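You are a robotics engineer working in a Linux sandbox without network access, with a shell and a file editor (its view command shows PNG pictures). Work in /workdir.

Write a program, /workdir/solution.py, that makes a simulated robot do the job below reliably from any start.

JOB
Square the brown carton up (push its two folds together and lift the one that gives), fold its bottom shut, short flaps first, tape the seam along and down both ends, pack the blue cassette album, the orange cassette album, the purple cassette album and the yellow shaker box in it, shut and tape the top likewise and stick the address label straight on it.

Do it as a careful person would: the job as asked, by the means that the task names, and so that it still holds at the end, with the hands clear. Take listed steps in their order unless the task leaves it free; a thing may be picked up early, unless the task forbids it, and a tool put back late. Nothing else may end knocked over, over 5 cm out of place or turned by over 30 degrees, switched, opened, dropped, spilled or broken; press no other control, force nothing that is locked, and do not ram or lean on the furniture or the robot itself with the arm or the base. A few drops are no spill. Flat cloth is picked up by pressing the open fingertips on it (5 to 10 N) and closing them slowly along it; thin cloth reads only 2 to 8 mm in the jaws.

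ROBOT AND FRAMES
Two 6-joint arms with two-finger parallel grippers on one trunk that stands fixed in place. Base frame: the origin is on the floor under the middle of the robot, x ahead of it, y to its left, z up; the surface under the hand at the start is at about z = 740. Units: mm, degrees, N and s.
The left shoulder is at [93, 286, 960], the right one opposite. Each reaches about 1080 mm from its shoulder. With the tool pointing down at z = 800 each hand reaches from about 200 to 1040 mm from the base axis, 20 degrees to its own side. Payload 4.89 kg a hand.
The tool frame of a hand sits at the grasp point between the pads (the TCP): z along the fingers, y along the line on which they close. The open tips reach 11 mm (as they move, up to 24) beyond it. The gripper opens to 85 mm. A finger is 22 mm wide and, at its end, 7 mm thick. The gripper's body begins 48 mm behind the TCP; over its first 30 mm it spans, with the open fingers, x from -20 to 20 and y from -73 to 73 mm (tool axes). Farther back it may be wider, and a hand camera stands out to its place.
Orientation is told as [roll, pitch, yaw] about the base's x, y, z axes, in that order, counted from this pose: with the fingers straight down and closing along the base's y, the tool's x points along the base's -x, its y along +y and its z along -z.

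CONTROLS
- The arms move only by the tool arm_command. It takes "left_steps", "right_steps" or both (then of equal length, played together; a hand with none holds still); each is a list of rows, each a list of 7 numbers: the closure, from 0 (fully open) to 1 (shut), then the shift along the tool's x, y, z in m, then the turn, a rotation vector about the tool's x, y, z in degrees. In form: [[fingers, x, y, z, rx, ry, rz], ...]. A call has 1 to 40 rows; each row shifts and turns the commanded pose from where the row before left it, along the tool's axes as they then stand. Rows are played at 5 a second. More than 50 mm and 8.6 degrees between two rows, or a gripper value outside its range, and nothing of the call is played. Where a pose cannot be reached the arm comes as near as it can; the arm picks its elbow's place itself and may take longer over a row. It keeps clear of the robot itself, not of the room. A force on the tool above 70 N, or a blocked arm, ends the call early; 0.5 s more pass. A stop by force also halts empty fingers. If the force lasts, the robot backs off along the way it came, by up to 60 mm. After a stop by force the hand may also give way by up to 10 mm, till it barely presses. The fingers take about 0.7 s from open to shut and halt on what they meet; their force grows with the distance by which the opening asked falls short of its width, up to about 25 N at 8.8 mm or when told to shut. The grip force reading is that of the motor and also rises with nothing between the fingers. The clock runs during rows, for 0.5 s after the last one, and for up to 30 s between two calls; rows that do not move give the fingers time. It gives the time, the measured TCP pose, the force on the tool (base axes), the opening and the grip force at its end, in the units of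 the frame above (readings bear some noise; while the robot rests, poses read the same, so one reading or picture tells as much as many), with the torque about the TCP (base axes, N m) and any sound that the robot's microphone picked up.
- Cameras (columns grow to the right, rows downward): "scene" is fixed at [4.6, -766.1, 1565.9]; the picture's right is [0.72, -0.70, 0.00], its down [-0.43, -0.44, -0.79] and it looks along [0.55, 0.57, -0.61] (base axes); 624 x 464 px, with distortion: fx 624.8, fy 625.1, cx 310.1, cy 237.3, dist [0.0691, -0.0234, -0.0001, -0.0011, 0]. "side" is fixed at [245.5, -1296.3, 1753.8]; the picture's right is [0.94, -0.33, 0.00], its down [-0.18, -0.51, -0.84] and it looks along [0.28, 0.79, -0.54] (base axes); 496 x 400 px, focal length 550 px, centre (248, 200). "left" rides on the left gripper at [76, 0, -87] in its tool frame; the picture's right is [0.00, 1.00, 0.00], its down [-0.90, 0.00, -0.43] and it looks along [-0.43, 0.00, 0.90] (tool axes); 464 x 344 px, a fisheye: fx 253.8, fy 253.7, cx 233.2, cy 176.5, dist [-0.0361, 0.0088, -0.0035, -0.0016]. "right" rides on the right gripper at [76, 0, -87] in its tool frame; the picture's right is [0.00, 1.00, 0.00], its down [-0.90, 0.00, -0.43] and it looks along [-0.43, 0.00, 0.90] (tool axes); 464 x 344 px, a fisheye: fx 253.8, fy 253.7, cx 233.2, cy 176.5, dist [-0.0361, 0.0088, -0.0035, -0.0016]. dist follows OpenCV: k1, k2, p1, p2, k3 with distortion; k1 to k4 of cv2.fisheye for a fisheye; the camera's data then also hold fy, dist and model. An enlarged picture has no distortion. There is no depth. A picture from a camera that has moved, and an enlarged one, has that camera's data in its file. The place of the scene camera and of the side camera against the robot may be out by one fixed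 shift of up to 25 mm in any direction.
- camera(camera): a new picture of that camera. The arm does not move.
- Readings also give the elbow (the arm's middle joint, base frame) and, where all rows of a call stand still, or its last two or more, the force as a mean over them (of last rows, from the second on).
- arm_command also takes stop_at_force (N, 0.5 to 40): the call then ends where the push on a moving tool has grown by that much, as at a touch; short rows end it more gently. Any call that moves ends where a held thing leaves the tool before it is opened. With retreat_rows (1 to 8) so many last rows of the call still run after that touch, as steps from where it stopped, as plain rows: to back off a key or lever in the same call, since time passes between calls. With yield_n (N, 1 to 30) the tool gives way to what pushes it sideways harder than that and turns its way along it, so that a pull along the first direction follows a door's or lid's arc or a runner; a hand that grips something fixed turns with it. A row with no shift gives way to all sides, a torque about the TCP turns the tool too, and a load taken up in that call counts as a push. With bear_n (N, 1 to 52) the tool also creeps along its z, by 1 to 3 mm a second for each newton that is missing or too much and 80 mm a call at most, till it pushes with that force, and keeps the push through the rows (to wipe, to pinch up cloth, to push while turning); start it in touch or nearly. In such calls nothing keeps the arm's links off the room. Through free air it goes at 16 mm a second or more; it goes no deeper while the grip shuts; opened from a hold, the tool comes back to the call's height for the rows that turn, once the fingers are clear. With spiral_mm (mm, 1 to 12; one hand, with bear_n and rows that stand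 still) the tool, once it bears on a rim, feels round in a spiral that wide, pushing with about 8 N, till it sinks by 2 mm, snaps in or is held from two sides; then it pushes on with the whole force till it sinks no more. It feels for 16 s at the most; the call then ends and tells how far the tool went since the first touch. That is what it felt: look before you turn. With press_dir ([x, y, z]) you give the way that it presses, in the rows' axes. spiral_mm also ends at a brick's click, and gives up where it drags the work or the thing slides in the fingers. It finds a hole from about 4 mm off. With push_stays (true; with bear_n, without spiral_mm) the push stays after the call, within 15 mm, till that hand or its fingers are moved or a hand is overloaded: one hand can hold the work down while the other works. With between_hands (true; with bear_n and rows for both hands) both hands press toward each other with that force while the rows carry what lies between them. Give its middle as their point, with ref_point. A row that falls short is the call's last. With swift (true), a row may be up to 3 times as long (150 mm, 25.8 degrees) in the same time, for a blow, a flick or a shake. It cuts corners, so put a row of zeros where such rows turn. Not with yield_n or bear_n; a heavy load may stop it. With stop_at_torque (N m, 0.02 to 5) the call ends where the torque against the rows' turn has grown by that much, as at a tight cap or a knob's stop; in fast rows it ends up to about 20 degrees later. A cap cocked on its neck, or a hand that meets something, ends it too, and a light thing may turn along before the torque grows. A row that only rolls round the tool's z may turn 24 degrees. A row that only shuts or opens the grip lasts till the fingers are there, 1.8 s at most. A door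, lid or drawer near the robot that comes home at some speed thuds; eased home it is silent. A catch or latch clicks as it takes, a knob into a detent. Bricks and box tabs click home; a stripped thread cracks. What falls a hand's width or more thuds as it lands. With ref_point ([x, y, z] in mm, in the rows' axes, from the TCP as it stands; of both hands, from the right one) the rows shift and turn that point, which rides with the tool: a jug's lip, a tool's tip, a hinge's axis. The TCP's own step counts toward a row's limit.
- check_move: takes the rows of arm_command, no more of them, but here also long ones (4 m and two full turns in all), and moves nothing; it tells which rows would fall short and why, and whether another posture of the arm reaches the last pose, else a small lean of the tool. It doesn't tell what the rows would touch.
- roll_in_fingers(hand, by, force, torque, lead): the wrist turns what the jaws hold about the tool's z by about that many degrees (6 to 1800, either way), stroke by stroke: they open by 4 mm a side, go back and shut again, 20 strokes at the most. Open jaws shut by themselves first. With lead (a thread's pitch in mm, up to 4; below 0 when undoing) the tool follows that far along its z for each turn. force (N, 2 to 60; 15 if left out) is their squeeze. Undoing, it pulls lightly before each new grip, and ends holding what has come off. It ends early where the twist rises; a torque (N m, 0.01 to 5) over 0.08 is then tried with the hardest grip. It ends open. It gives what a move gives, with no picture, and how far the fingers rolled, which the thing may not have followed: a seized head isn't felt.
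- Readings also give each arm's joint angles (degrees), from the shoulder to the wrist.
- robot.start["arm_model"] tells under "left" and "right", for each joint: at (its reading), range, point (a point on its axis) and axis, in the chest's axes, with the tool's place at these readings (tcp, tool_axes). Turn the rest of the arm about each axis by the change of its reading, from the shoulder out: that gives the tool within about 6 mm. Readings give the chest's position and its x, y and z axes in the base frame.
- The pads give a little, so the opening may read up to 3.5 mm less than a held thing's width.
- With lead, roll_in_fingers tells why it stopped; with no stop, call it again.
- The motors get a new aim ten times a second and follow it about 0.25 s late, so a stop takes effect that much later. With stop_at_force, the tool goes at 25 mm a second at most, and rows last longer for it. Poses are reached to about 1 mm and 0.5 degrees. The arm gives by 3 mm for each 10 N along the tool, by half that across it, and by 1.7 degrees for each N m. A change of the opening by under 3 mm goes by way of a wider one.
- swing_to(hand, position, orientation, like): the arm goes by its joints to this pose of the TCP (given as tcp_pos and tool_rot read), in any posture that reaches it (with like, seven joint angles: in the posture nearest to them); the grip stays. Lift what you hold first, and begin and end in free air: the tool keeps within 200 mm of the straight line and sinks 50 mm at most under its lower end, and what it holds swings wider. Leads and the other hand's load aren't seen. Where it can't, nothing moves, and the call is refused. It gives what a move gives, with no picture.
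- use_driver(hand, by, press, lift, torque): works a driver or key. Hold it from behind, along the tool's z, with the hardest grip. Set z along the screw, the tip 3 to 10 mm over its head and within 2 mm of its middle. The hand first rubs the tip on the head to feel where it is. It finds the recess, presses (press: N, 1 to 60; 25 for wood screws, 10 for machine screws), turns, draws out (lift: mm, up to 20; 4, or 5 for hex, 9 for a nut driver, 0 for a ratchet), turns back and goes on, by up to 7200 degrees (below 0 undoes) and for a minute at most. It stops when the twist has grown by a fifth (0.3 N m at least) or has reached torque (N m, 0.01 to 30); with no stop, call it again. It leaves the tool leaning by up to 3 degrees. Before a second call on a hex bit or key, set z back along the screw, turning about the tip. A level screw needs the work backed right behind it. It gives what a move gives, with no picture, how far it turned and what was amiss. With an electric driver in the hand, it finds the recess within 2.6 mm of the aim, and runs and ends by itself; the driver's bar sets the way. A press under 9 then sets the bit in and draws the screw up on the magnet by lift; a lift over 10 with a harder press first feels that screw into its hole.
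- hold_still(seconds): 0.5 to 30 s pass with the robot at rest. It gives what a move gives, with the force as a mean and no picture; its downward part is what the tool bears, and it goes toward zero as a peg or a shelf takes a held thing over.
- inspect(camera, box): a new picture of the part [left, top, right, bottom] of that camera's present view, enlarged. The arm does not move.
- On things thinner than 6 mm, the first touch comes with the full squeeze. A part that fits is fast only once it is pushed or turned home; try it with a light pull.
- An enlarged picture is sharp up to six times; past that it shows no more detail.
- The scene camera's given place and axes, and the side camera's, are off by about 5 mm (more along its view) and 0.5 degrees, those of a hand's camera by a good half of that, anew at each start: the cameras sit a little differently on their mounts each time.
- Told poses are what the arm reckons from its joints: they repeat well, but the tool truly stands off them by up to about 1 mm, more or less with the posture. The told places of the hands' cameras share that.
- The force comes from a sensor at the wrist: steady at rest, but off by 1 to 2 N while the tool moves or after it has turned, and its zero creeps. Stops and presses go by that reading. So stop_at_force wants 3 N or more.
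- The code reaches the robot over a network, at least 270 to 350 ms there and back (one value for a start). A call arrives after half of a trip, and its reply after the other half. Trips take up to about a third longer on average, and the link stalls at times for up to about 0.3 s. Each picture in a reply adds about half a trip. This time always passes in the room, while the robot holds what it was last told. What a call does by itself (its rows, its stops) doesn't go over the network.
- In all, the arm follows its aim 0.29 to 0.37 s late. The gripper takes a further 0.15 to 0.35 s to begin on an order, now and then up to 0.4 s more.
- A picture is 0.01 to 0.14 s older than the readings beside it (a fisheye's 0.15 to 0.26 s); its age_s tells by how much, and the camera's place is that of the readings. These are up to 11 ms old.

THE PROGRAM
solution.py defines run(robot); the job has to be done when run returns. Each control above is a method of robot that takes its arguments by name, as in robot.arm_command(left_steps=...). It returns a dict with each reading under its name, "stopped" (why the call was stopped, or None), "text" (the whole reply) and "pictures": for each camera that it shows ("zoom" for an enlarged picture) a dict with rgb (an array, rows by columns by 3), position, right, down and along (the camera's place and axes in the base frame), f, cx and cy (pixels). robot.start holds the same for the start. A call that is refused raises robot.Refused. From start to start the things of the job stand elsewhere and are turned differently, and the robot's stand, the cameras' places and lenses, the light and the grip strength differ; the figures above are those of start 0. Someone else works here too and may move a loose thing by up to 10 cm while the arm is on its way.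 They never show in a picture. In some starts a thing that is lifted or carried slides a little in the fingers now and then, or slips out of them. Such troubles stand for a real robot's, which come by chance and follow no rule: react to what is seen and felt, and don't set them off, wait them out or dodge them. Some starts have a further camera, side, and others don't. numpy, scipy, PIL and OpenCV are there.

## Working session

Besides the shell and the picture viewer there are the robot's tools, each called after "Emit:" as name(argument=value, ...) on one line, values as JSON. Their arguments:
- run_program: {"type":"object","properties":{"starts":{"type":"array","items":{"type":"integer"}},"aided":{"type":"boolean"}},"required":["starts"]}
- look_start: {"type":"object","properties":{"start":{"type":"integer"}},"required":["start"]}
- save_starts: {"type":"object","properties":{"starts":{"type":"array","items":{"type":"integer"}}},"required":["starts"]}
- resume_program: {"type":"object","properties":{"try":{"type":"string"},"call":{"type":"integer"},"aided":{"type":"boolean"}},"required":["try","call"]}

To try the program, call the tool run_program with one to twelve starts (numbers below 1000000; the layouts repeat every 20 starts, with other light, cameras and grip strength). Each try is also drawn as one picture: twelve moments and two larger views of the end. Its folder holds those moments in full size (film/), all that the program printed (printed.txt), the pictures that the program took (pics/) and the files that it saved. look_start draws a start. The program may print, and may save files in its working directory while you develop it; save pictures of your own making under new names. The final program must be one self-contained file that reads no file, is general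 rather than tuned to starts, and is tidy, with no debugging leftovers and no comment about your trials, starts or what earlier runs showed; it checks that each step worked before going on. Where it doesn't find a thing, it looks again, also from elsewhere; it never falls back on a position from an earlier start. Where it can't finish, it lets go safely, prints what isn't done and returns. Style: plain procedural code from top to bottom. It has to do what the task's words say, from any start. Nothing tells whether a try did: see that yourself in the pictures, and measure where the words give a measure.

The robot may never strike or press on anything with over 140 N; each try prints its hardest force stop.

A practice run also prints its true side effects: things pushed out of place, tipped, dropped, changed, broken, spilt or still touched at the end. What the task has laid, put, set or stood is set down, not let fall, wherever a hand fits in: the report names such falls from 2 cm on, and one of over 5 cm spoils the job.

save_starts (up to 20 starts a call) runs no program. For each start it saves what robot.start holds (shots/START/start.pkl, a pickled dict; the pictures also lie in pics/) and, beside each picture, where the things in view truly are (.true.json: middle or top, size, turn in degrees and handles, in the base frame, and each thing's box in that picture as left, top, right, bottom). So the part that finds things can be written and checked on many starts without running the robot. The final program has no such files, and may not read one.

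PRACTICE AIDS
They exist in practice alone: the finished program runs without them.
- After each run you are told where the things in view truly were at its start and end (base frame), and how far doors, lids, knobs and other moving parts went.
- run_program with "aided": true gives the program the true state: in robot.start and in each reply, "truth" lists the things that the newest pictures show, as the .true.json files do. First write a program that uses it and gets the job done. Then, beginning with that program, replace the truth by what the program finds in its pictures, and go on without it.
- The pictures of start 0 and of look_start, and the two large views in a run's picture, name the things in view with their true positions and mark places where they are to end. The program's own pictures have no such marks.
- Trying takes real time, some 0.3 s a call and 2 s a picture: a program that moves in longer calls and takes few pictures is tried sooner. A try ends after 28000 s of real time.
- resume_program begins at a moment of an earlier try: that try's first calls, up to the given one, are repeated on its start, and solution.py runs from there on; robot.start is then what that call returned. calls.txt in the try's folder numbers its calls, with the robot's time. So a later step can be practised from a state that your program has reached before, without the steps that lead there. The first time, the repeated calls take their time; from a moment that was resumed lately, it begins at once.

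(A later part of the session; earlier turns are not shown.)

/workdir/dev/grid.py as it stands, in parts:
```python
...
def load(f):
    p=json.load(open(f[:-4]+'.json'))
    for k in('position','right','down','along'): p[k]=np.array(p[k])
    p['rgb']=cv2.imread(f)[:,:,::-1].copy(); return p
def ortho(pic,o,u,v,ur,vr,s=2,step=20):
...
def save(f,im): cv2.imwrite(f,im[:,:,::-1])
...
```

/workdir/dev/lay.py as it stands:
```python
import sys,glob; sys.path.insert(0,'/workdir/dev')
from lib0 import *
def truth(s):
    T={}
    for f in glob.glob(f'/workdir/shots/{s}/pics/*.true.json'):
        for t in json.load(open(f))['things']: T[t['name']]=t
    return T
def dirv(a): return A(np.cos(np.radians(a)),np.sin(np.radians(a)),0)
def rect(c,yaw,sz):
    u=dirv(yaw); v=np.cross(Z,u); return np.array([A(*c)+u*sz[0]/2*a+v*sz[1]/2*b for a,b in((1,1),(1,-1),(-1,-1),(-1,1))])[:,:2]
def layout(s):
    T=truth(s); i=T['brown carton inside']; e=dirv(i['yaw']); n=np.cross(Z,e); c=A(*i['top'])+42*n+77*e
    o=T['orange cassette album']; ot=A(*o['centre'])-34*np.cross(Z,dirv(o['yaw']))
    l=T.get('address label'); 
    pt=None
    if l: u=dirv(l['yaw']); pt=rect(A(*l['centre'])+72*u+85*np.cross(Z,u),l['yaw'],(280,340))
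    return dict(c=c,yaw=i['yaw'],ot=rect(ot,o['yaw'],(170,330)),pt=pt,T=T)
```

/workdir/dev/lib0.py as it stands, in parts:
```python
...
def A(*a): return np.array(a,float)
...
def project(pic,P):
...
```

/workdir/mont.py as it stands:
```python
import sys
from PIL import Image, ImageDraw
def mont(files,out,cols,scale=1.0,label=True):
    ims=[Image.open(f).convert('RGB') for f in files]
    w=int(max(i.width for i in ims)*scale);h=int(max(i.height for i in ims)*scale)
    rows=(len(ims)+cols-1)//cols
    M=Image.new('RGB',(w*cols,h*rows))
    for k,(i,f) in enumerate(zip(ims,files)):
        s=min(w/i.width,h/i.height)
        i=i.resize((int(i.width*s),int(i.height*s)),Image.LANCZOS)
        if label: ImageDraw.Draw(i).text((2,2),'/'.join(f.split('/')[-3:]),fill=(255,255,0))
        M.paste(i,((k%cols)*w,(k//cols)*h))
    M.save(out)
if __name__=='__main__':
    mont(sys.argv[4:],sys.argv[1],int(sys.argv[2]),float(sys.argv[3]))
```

View /tmp/m.png

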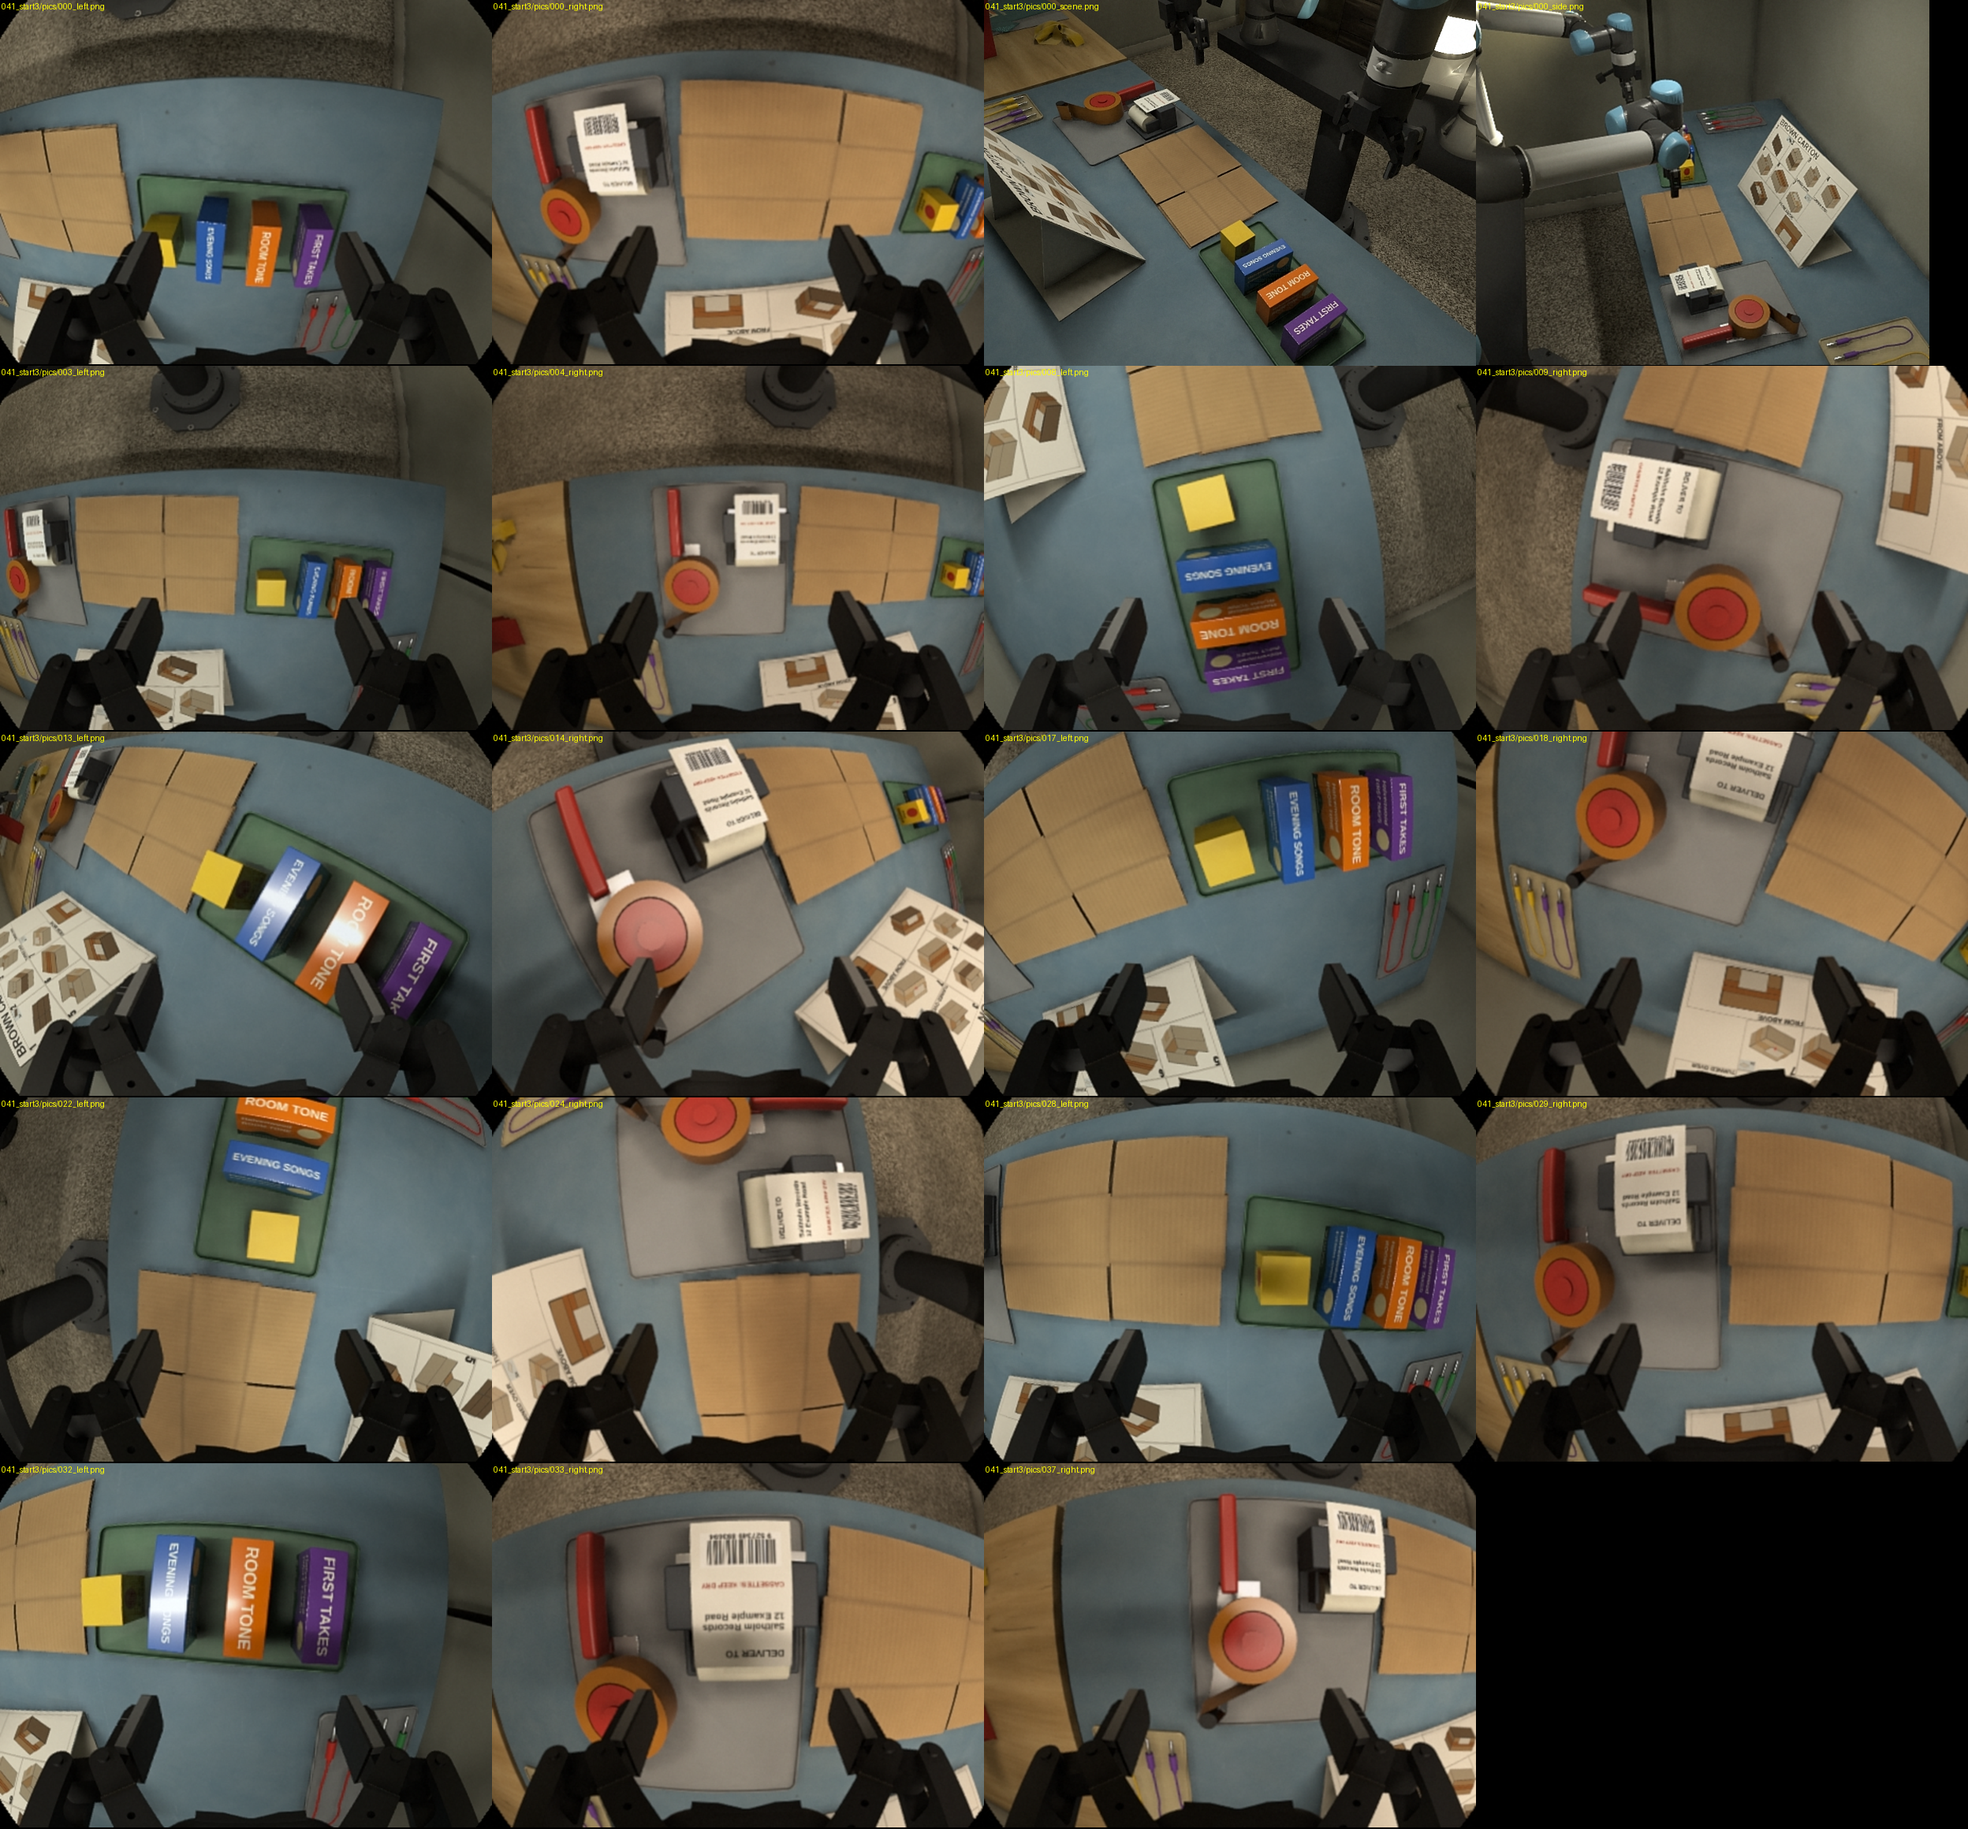

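```bash
cd /workdir; cat > /tmp/cal.py <<'E'
import sys,time; sys.path.insert(0,'/workdir/dev')
from grid import *
from scipy.optimize import least_squares
def axes(p): return np.column_stack([p['right'],p['down'],p['along']])
def rays(p,uv):
    K=np.array([[p['f'],0,p['cx']],[0,p['fy'],p['cy']],[0,0,1]])
    q=cv2.fisheye.undistortPoints(np.float64(uv).reshape(-1,1,2),K,np.float64(p['dist'])).reshape(-1,2)
    d=np.c_[q,np.ones(len(q))]; return d/np.linalg.norm(d,axis=1)[:,None]
def feats(p):
    sift=cv2.SIFT_create(contrastThreshold=.02)
    H,W=p['rgb'].shape[:2]
    o=p['position']+p['along']*(780-p['position'][2])/p['along'][2]
    g=np.arange(-330,330,.8); U,V=np.meshgrid(g,g); P=np.stack([o[0]+U,o[1]+V,0*U+780],-1)
    q=project(p,P.reshape(-1,3)).reshape(*U.shape,2).astype(np.float32)
    im=cv2.remap(cv2.cvtColor(p['rgb'],cv2.COLOR_RGB2GRAY),q[...,0],q[...,1],cv2.INTER_CUBIC)
    k,d=sift.detectAndCompute(im,None); xy=np.array([a.pt for a in k])-.25
    D=np.c_[o[0]-330+xy[:,0]*.8,o[1]-330+xy[:,1]*.8,np.full(len(xy),780)]-p['position']
    D=D@axes(p); return D/np.linalg.norm(D,axis=1)[:,None],d
def calib(pics):
    F=[feats(p) for p in pics]; M=[]
    for i in range(len(pics)):
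        for j in range(i):
            for a,b in cv2.BFMatcher().knnMatch(F[i][1],F[j][1],k=2):
                if a.distance<.75*b.distance: M.append((i,j,F[i][0][a.queryIdx],F[j][0][a.trainIdx]))
    I,J,a,b=[np.array(v) for v in zip(*M)]; Pos=np.array([p['position'] for p in pics]); Ax=np.array([axes(p) for p in pics])
    def res(x,full=False):
        P=Pos+Ax@x[:3]; Q=Ax@Rot.from_rotvec(np.radians(x[3:])).as_matrix()
        u=np.einsum('nij,nj->ni',Q[I],a); v=np.einsum('nij,nj->ni',Q[J],b); n=np.cross(u,v); s=np.linalg.norm(n,axis=1)+1e-9
        d=P[J]-P[I]; r1=(np.cross(d,v)*n).sum(1)/s**2; r2=(np.cross(d,u)*n).sum(1)/s**2
        e=(d*n).sum(1)/s/np.hypot(r1,r2)*254
        return (e,r1,r2,(P[I]+u*r1[:,None])[:,2]) if full else e
    e,r1,r2,z=res(np.zeros(6),True); ok=(abs(e)<8)&(r1>150)&(r2>150)&(z>700)&(z<1050)
    x=np.zeros(6)
    for sc in(2,.5):
        r=least_squares(lambda x:np.r_[res(x)[ok],.4*x/A(2,2,2,.25,.25,.25)],x,loss='cauchy',f_scale=sc); x=r.x
    e=res(x)[ok]; sd=np.sqrt(np.diag(np.linalg.inv(r.jac.T@r.jac)))*1.5*np.median(abs(e))
    return x,ok.sum(),np.median(abs(res(np.zeros(6))[ok])),np.median(abs(e)),sd
if __name__=='__main__':
  np.set_printoptions(precision=2)
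  for s in(3,4,7,11):
    out,T=pickle.load(open(f'/workdir/runs/041_start{s}/data.pkl','rb'))
    for h in('left','right'):
        for tags in(None,('s','c1','c2','c4'),('s','c1','c3','c4','near')):
            t=time.time(); x,n,e0,e1,sd=calib([o[2] for o in out if o[1]==h and (tags is None or o[0] in tags)])
            print(s,h,x,n,'%.2f %.2f'%(e0,e1),sd,'%.1fs'%(time.time()-t))
E
python3 /tmp/cal.py
```

```text
3 left [-0.63 -0.8  -0.86  0.21  0.14 -0.24] 845 0.72 0.19 [0.06 0.11 0.13 0.02 0.01 0.02] 1.8s
3 left [-0.6  -1.28  0.55  0.24  0.1  -0.02] 137 0.76 0.24 [0.13 0.46 1.54 0.05 0.03 0.11] 1.9s
3 left [-0.78 -0.23 -2.07  0.23  0.11 -0.15] 318 0.94 0.19 [0.06 0.14 0.35 0.02 0.01 0.03] 2.7s
3 right [-1.64  0.21 -3.49 -0.39  0.01  0.27] 873 0.89 0.23 [0.14 0.14 0.17 0.03 0.03 0.02] 1.4s
3 right [-0.84 -0.3  -3.05 -0.43 -0.09  0.16] 124 0.96 0.25 [0.64 0.6  1.52 0.07 0.09 0.17] 0.6s
3 right [-1.87  0.53 -2.88 -0.33  0.03  0.26] 287 0.91 0.23 [0.19 0.21 0.38 0.04 0.04 0.05] 0.8s
4 left [ 0.45  0.47  0.17 -0.02  0.08 -0.16] 1175 0.38 0.17 [0.02 0.04 0.14 0.   0.   0.02] 2.0s
4 left [ 0.5   0.58 -0.04 -0.03  0.13 -0.37] 263 0.41 0.16 [0.06 0.25 1.13 0.01 0.03 0.11] 2.9s
4 left [ 0.44  0.46  0.19 -0.02  0.08 -0.15] 535 0.42 0.16 [0.04 0.07 0.27 0.01 0.01 0.03] 3.0s
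4 right [-1.07 -1.51  7.7   0.17  0.19  0.16] 917 0.80 0.24 [0.11 0.13 0.21 0.02 0.02 0.02] 2.5s
4 right [-1.03 -1.73  7.78  0.15  0.21  0.03] 254 0.81 0.18 [0.13 0.37 1.42 0.03 0.02 0.08] 1.1s
4 right [-1.08 -1.64  8.2   0.15  0.19  0.18] 418 0.73 0.21 [0.13 0.18 0.54 0.03 0.02 0.04] 1.3s
7 left [ 2.64 -1.5  -9.59 -0.19  0.18  0.16] 265 1.11 0.30 [0.63 0.52 0.75 0.07 0.08 0.06] 1.4s
7 left [ 3.42 -4.29 -0.4  -0.27  0.1  -0.08] 66 1.36 0.25 [0.98 0.82 1.98 0.09 0.12 0.22] 0.8s
7 left [  2.28  -1.47 -10.17  -0.19   0.19   0.18] 155 1.34 0.31 [0.97 0.81 1.3  0.1  0.11 0.1 ] 0.9s
7 right [-1.31 -1.87  4.15 -0.2   0.12  0.15] 743 0.48 0.31 [0.21 0.23 0.38 0.05 0.04 0.05] 1.5s
7 right [-1.21 -0.2   0.28 -0.05  0.12  0.06] 115 0.48 0.34 [0.69 0.91 2.26 0.12 0.09 0.26] 0.7s
7 right [-1.14 -0.97  3.67 -0.03  0.1   0.21] 324 0.39 0.26 [0.28 0.26 0.57 0.06 0.04 0.09] 0.8s
11 left [-2.89  2.3  -3.25 -0.18  0.1   0.2 ] 861 1.22 0.20 [0.14 0.13 0.13 0.02 0.02 0.02] 1.9s
11 left [-2.96  2.57 -0.11 -0.04  0.    0.85] 128 0.75 0.27 [0.48 0.87 1.94 0.11 0.08 0.32] 0.9s
11 left [-3.34  1.47 -2.84 -0.28  0.21  0.11] 387 1.15 0.19 [0.2  0.21 0.31 0.03 0.03 0.03] 1.2s
11 right [ 0.84  2.07  7.52 -0.19 -0.1  -0.19] 963 1.43 0.28 [0.18 0.16 0.2  0.03 0.04 0.02] 1.6s
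11 right [ 0.44  1.97  8.32 -0.22 -0.03 -0.19] 159 1.92 0.29 [0.56 0.83 2.57 0.08 0.1  0.25] 0.7s
11 right [ 0.66  2.11  6.84 -0.23 -0.07 -0.27] 291 2.16 0.23 [0.2  0.21 0.3  0.05 0.05 0.06] 1.0s
```

```bash
cd /workdir; python3 mont.py /tmp/m.png 5 .8 $(for i in $(seq 0 19); do echo shots/$i/pics/000_left.png; done); python3 mont.py /tmp/m2.png 5 .8 $(for i in $(seq 0 19); do echo shots/$i/pics/000_right.png; done)
```

```text
(no output)
```

View /tmp/m.png

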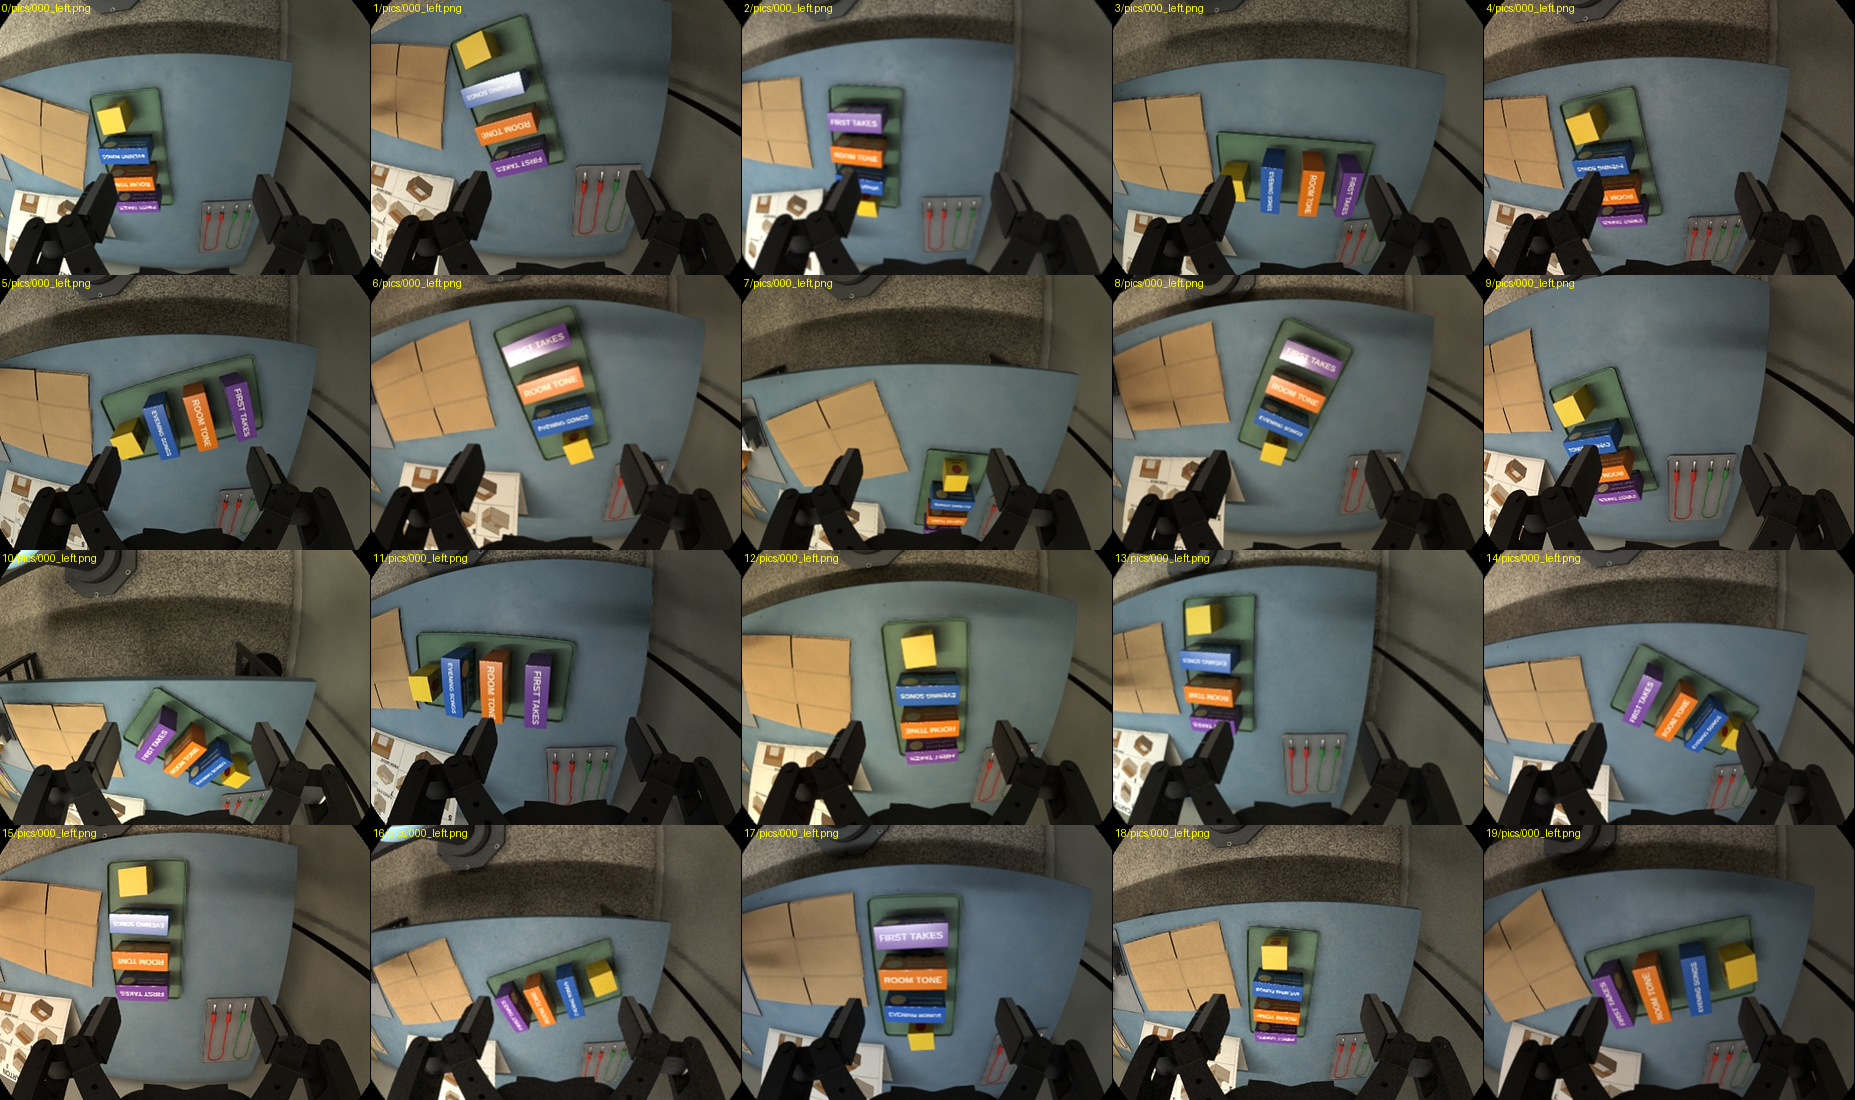

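View /tmp/m2.png

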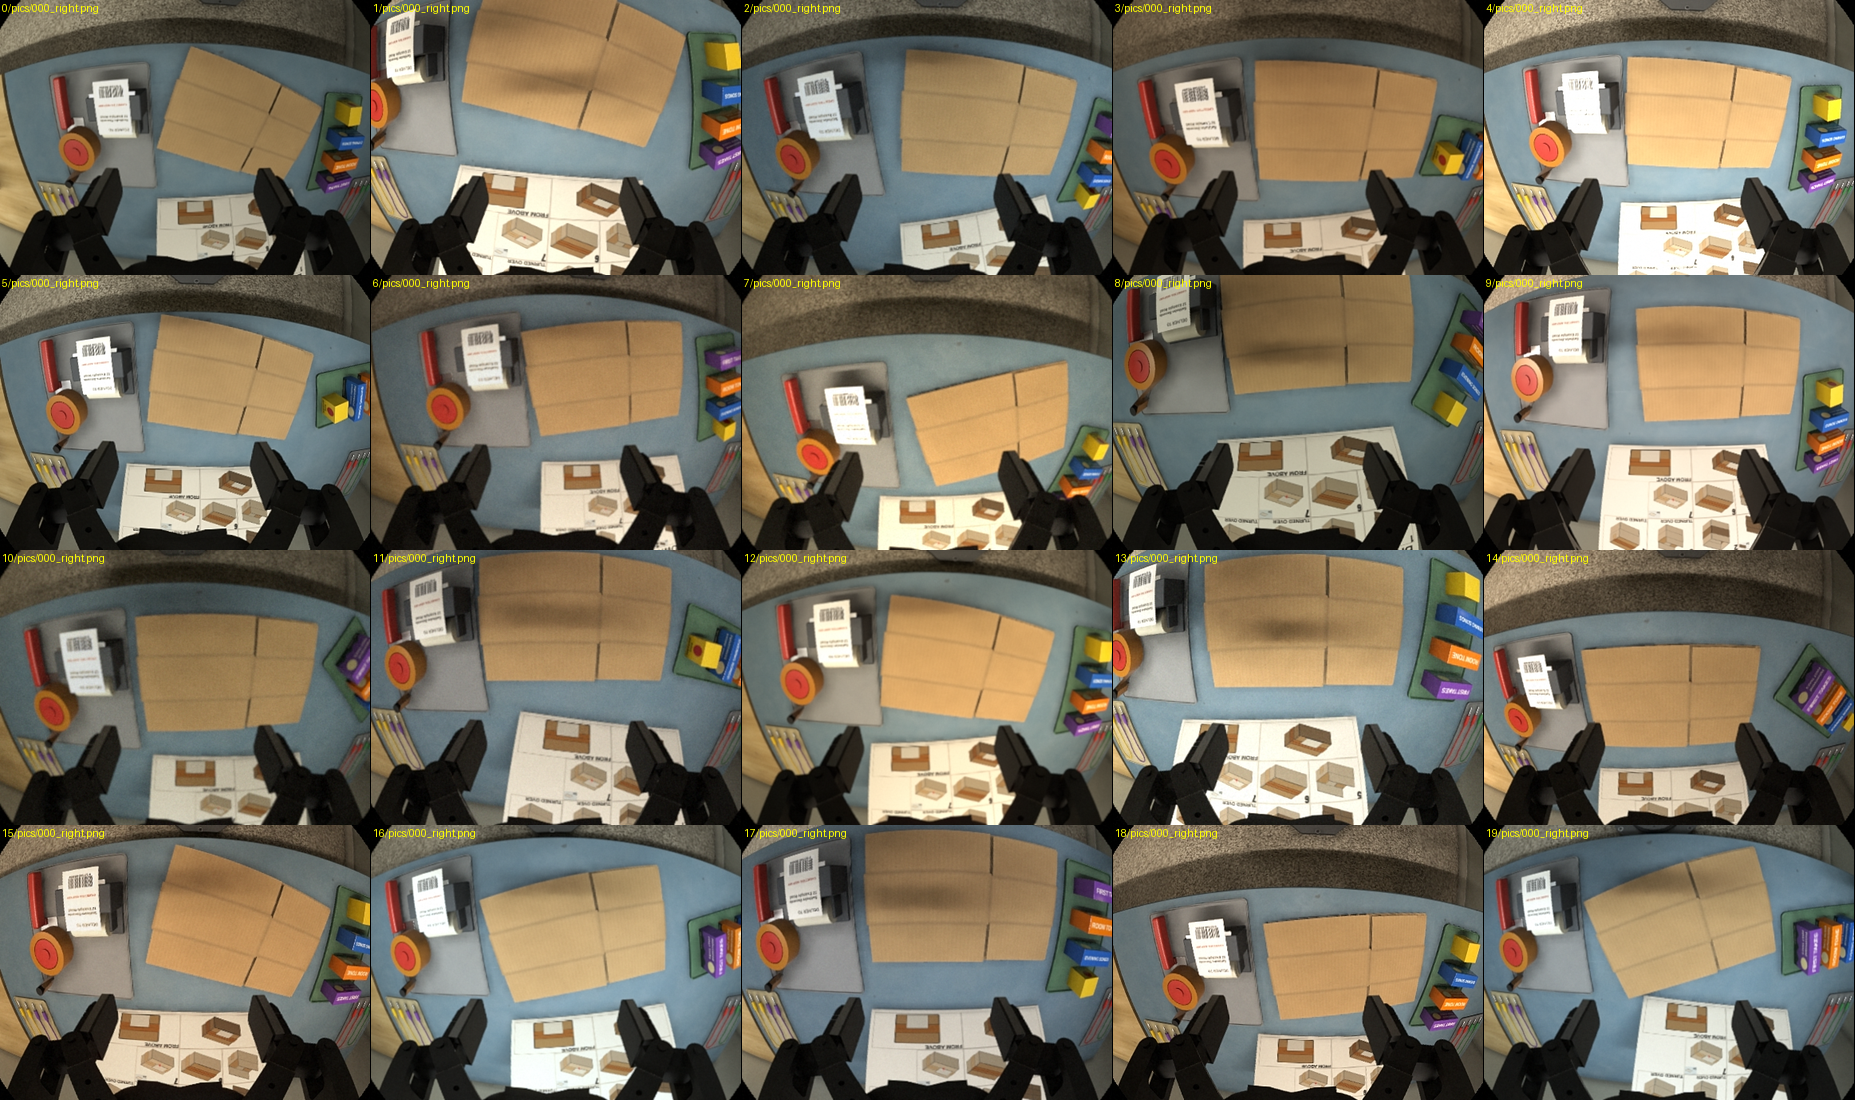

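```bash
cd /workdir; for r in 024 025 032 033 034 040; do echo $r $(ls runs/${r}_start9/pics | grep -E '(left|right).png' | tr '\n' ' '); done
```

```text
024
025 114_right.png 127_left.png
032 202_left.png 207_left.png 213_left.png 218_left.png 224_left.png 229_left.png 235_left.png 240_left.png 242_left.png
033 266_right.png
034 262_right.png 266_right.png 268_right.png 270_right.png 304_right.png 312_right.png 315_right.png 318_right.png 322_left.png
040 366_left.png 369_left.png 372_left.png 375_left.png 379_right.png 383_right.png 386_right.png 389_right.png 392_right.png 395_right.png 398_left.png
```

```bash
cd /workdir; cd runs; python3 ../mont.py /tmp/m.png 4 1 025_start9/pics/114_right.png 034_start9/pics/{262,266,304,318}_right.png 034_start9/pics/322_left.png 032_start9/pics/{202,207,240,242}_left.png 040_start9/pics/{379_right,398_left}.png
```

```text
(no output)
```

View /tmp/m.png

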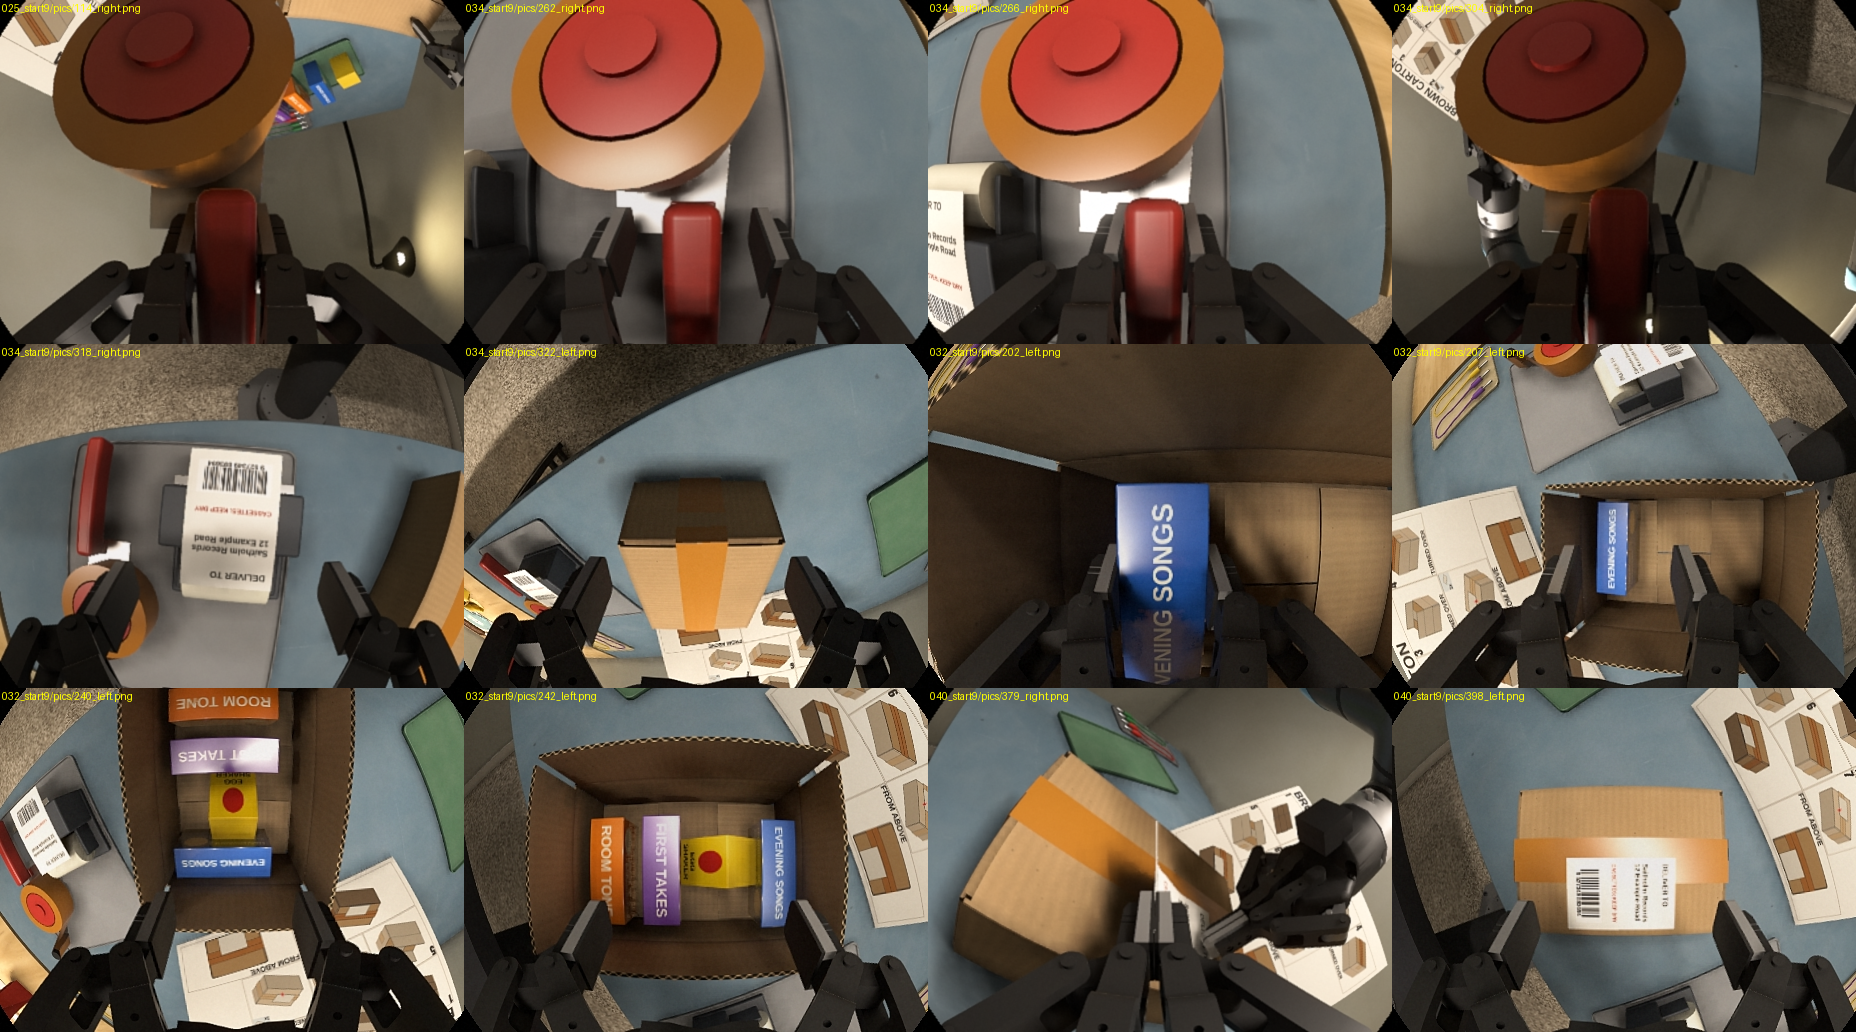

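```bash
cd /workdir; cat > /tmp/h.py <<'E'
import sys; sys.path[:0]=['/workdir/dev','/tmp']
from lay import *; from grid import *
from collections import defaultdict
D=defaultdict(list); fs=[]
for s in range(20):
    L=layout(s); T=L['T']
    for h in('left','right'):
        p=load(f'shots/{s}/pics/000_{h}.png'); hsv=cv2.cvtColor(cv2.GaussianBlur(p['rgb'].astype(np.float32)/255,(0,0),.7),cv2.COLOR_RGB2HSV); fs.append((p['f'],p['cx'],p['cy'],*p['rgb'].shape[:2]))
        def add(n,P):
            q=project(p,P).round().astype(int)
            if (q[:,0]>20).all() and (q[:,0]<440).all() and (q[:,1]>5).all() and (q[:,1]<210).all(): D[n].append(np.median(hsv[q[:,1],q[:,0]],0))
        for n,t in T.items():
            if 'album' in n or 'shaker' in n: 
                u=dirv(t['yaw']); add(n[:6],[A(*t['centre'][:2],t['foot_top_z'][1])+u*a+np.cross(Z,u)*b for a in(-20,0,20) for b in(-14,14)])
        add('carton',[L['c']*A(1,1,0)+A(a,b,750) for a in(-80,0,80) for b in(-80,0,80)])
        add('bench',[L['c']*A(1,1,0)+A(165,b,740) for b in(-20,0,20)])
        if 'red tape gun' in T:
            g=T['red tape gun']; u=dirv(g['yaw']); H=A(*g['handles'][0]); add('handle',[H+Z*11+u*a for a in(-30,0,30)]); add('hub',[H+Z*29+u*a+np.cross(Z,u)*27 for a in(105,150,152)]); add('roll',[H+Z*29+u*129+np.cross(Z,u)*(27+a) for a in(-47,47,48)])
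        if L['pt'] is not None: l=T['address label']; add('grey',[A(*l['centre'][:2],744)+A(200,-a,0) for a in(0,20,40)]); add('label',[A(*l['centre'])+A(a,-30,0) for a in(0,20,40)])
print(np.min(fs,0),np.max(fs,0)); np.set_printoptions(precision=2)
for n,v in D.items():
    v=np.array(v); v[:,0]=(v[:,0]+30)%360-30; print(n,len(v),v.min(0),np.median(v,0),v.max(0))
from cal import *
ims=[]
for s in(3,4,7,11):
    out,T=pickle.load(open(f'/workdir/runs/041_start{s}/data.pkl','rb')); x=calib([o[2] for o in out if o[1]=='right'])[0]
    def get(tag):
        p=dict([o[2] for o in out if o[1]=='right' and o[0]==tag][0]); a=axes(p); p['position']=p['position']+a@x[:3]; p['right'],p['down'],p['along']=(a@Rot.from_rotvec(np.radians(x[3:])).as_matrix()).T; return p
    g=T['red tape gun']; u=dirv(g['yaw']); v=np.cross(Z,u); H=A(*g['handles'][0]); l=T['address label']; a=dirv(l['yaw']+90)
    ims.append(np.hstack([ortho(get('gun'),H+Z*11,u,v,(-80,90),(-60,90),3),ortho(get('gun'),H+Z*25,u,v,(60,260),(-60,90),3),ortho(get('near'),A(*l['centre']),a,np.cross(Z,a),(-80,100),(-75,75),3)]))
save('/tmp/m.png',np.vstack(ims[:3]))
E
python3 /tmp/h.py
```

```text
[253.8 233.2 176.5 344.  464. ] [253.8 233.2 176.5 344.  464. ]
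blue c 8 [215.87   0.12   0.58] [217.87   0.58   0.72] [259.28   0.67   0.91]
yellow 12 [43.77  0.61  0.72] [47.83  0.68  0.94] [50.11  0.81  1.  ]
carton 20 [31.45  0.39  0.52] [33.42  0.48  0.7 ] [36.74  0.53  1.  ]
label 20 [36.41  0.    0.71] [53.04  0.05  0.99] [175.67   0.13   1.  ]
orange 10 [24.03  0.42  0.77] [26.26  0.77  0.88] [36.18  0.83  0.99]
bench 11 [167.59   0.08   0.5 ] [192.35   0.15   0.6 ] [201.65   0.25   0.71]
grey 13 [31.78  0.    0.52] [44.04  0.06  0.64] [193.07   0.17   0.85]
purple 9 [181.42   0.12   0.43] [274.54   0.47   0.64] [292.25   0.54   0.83]
```

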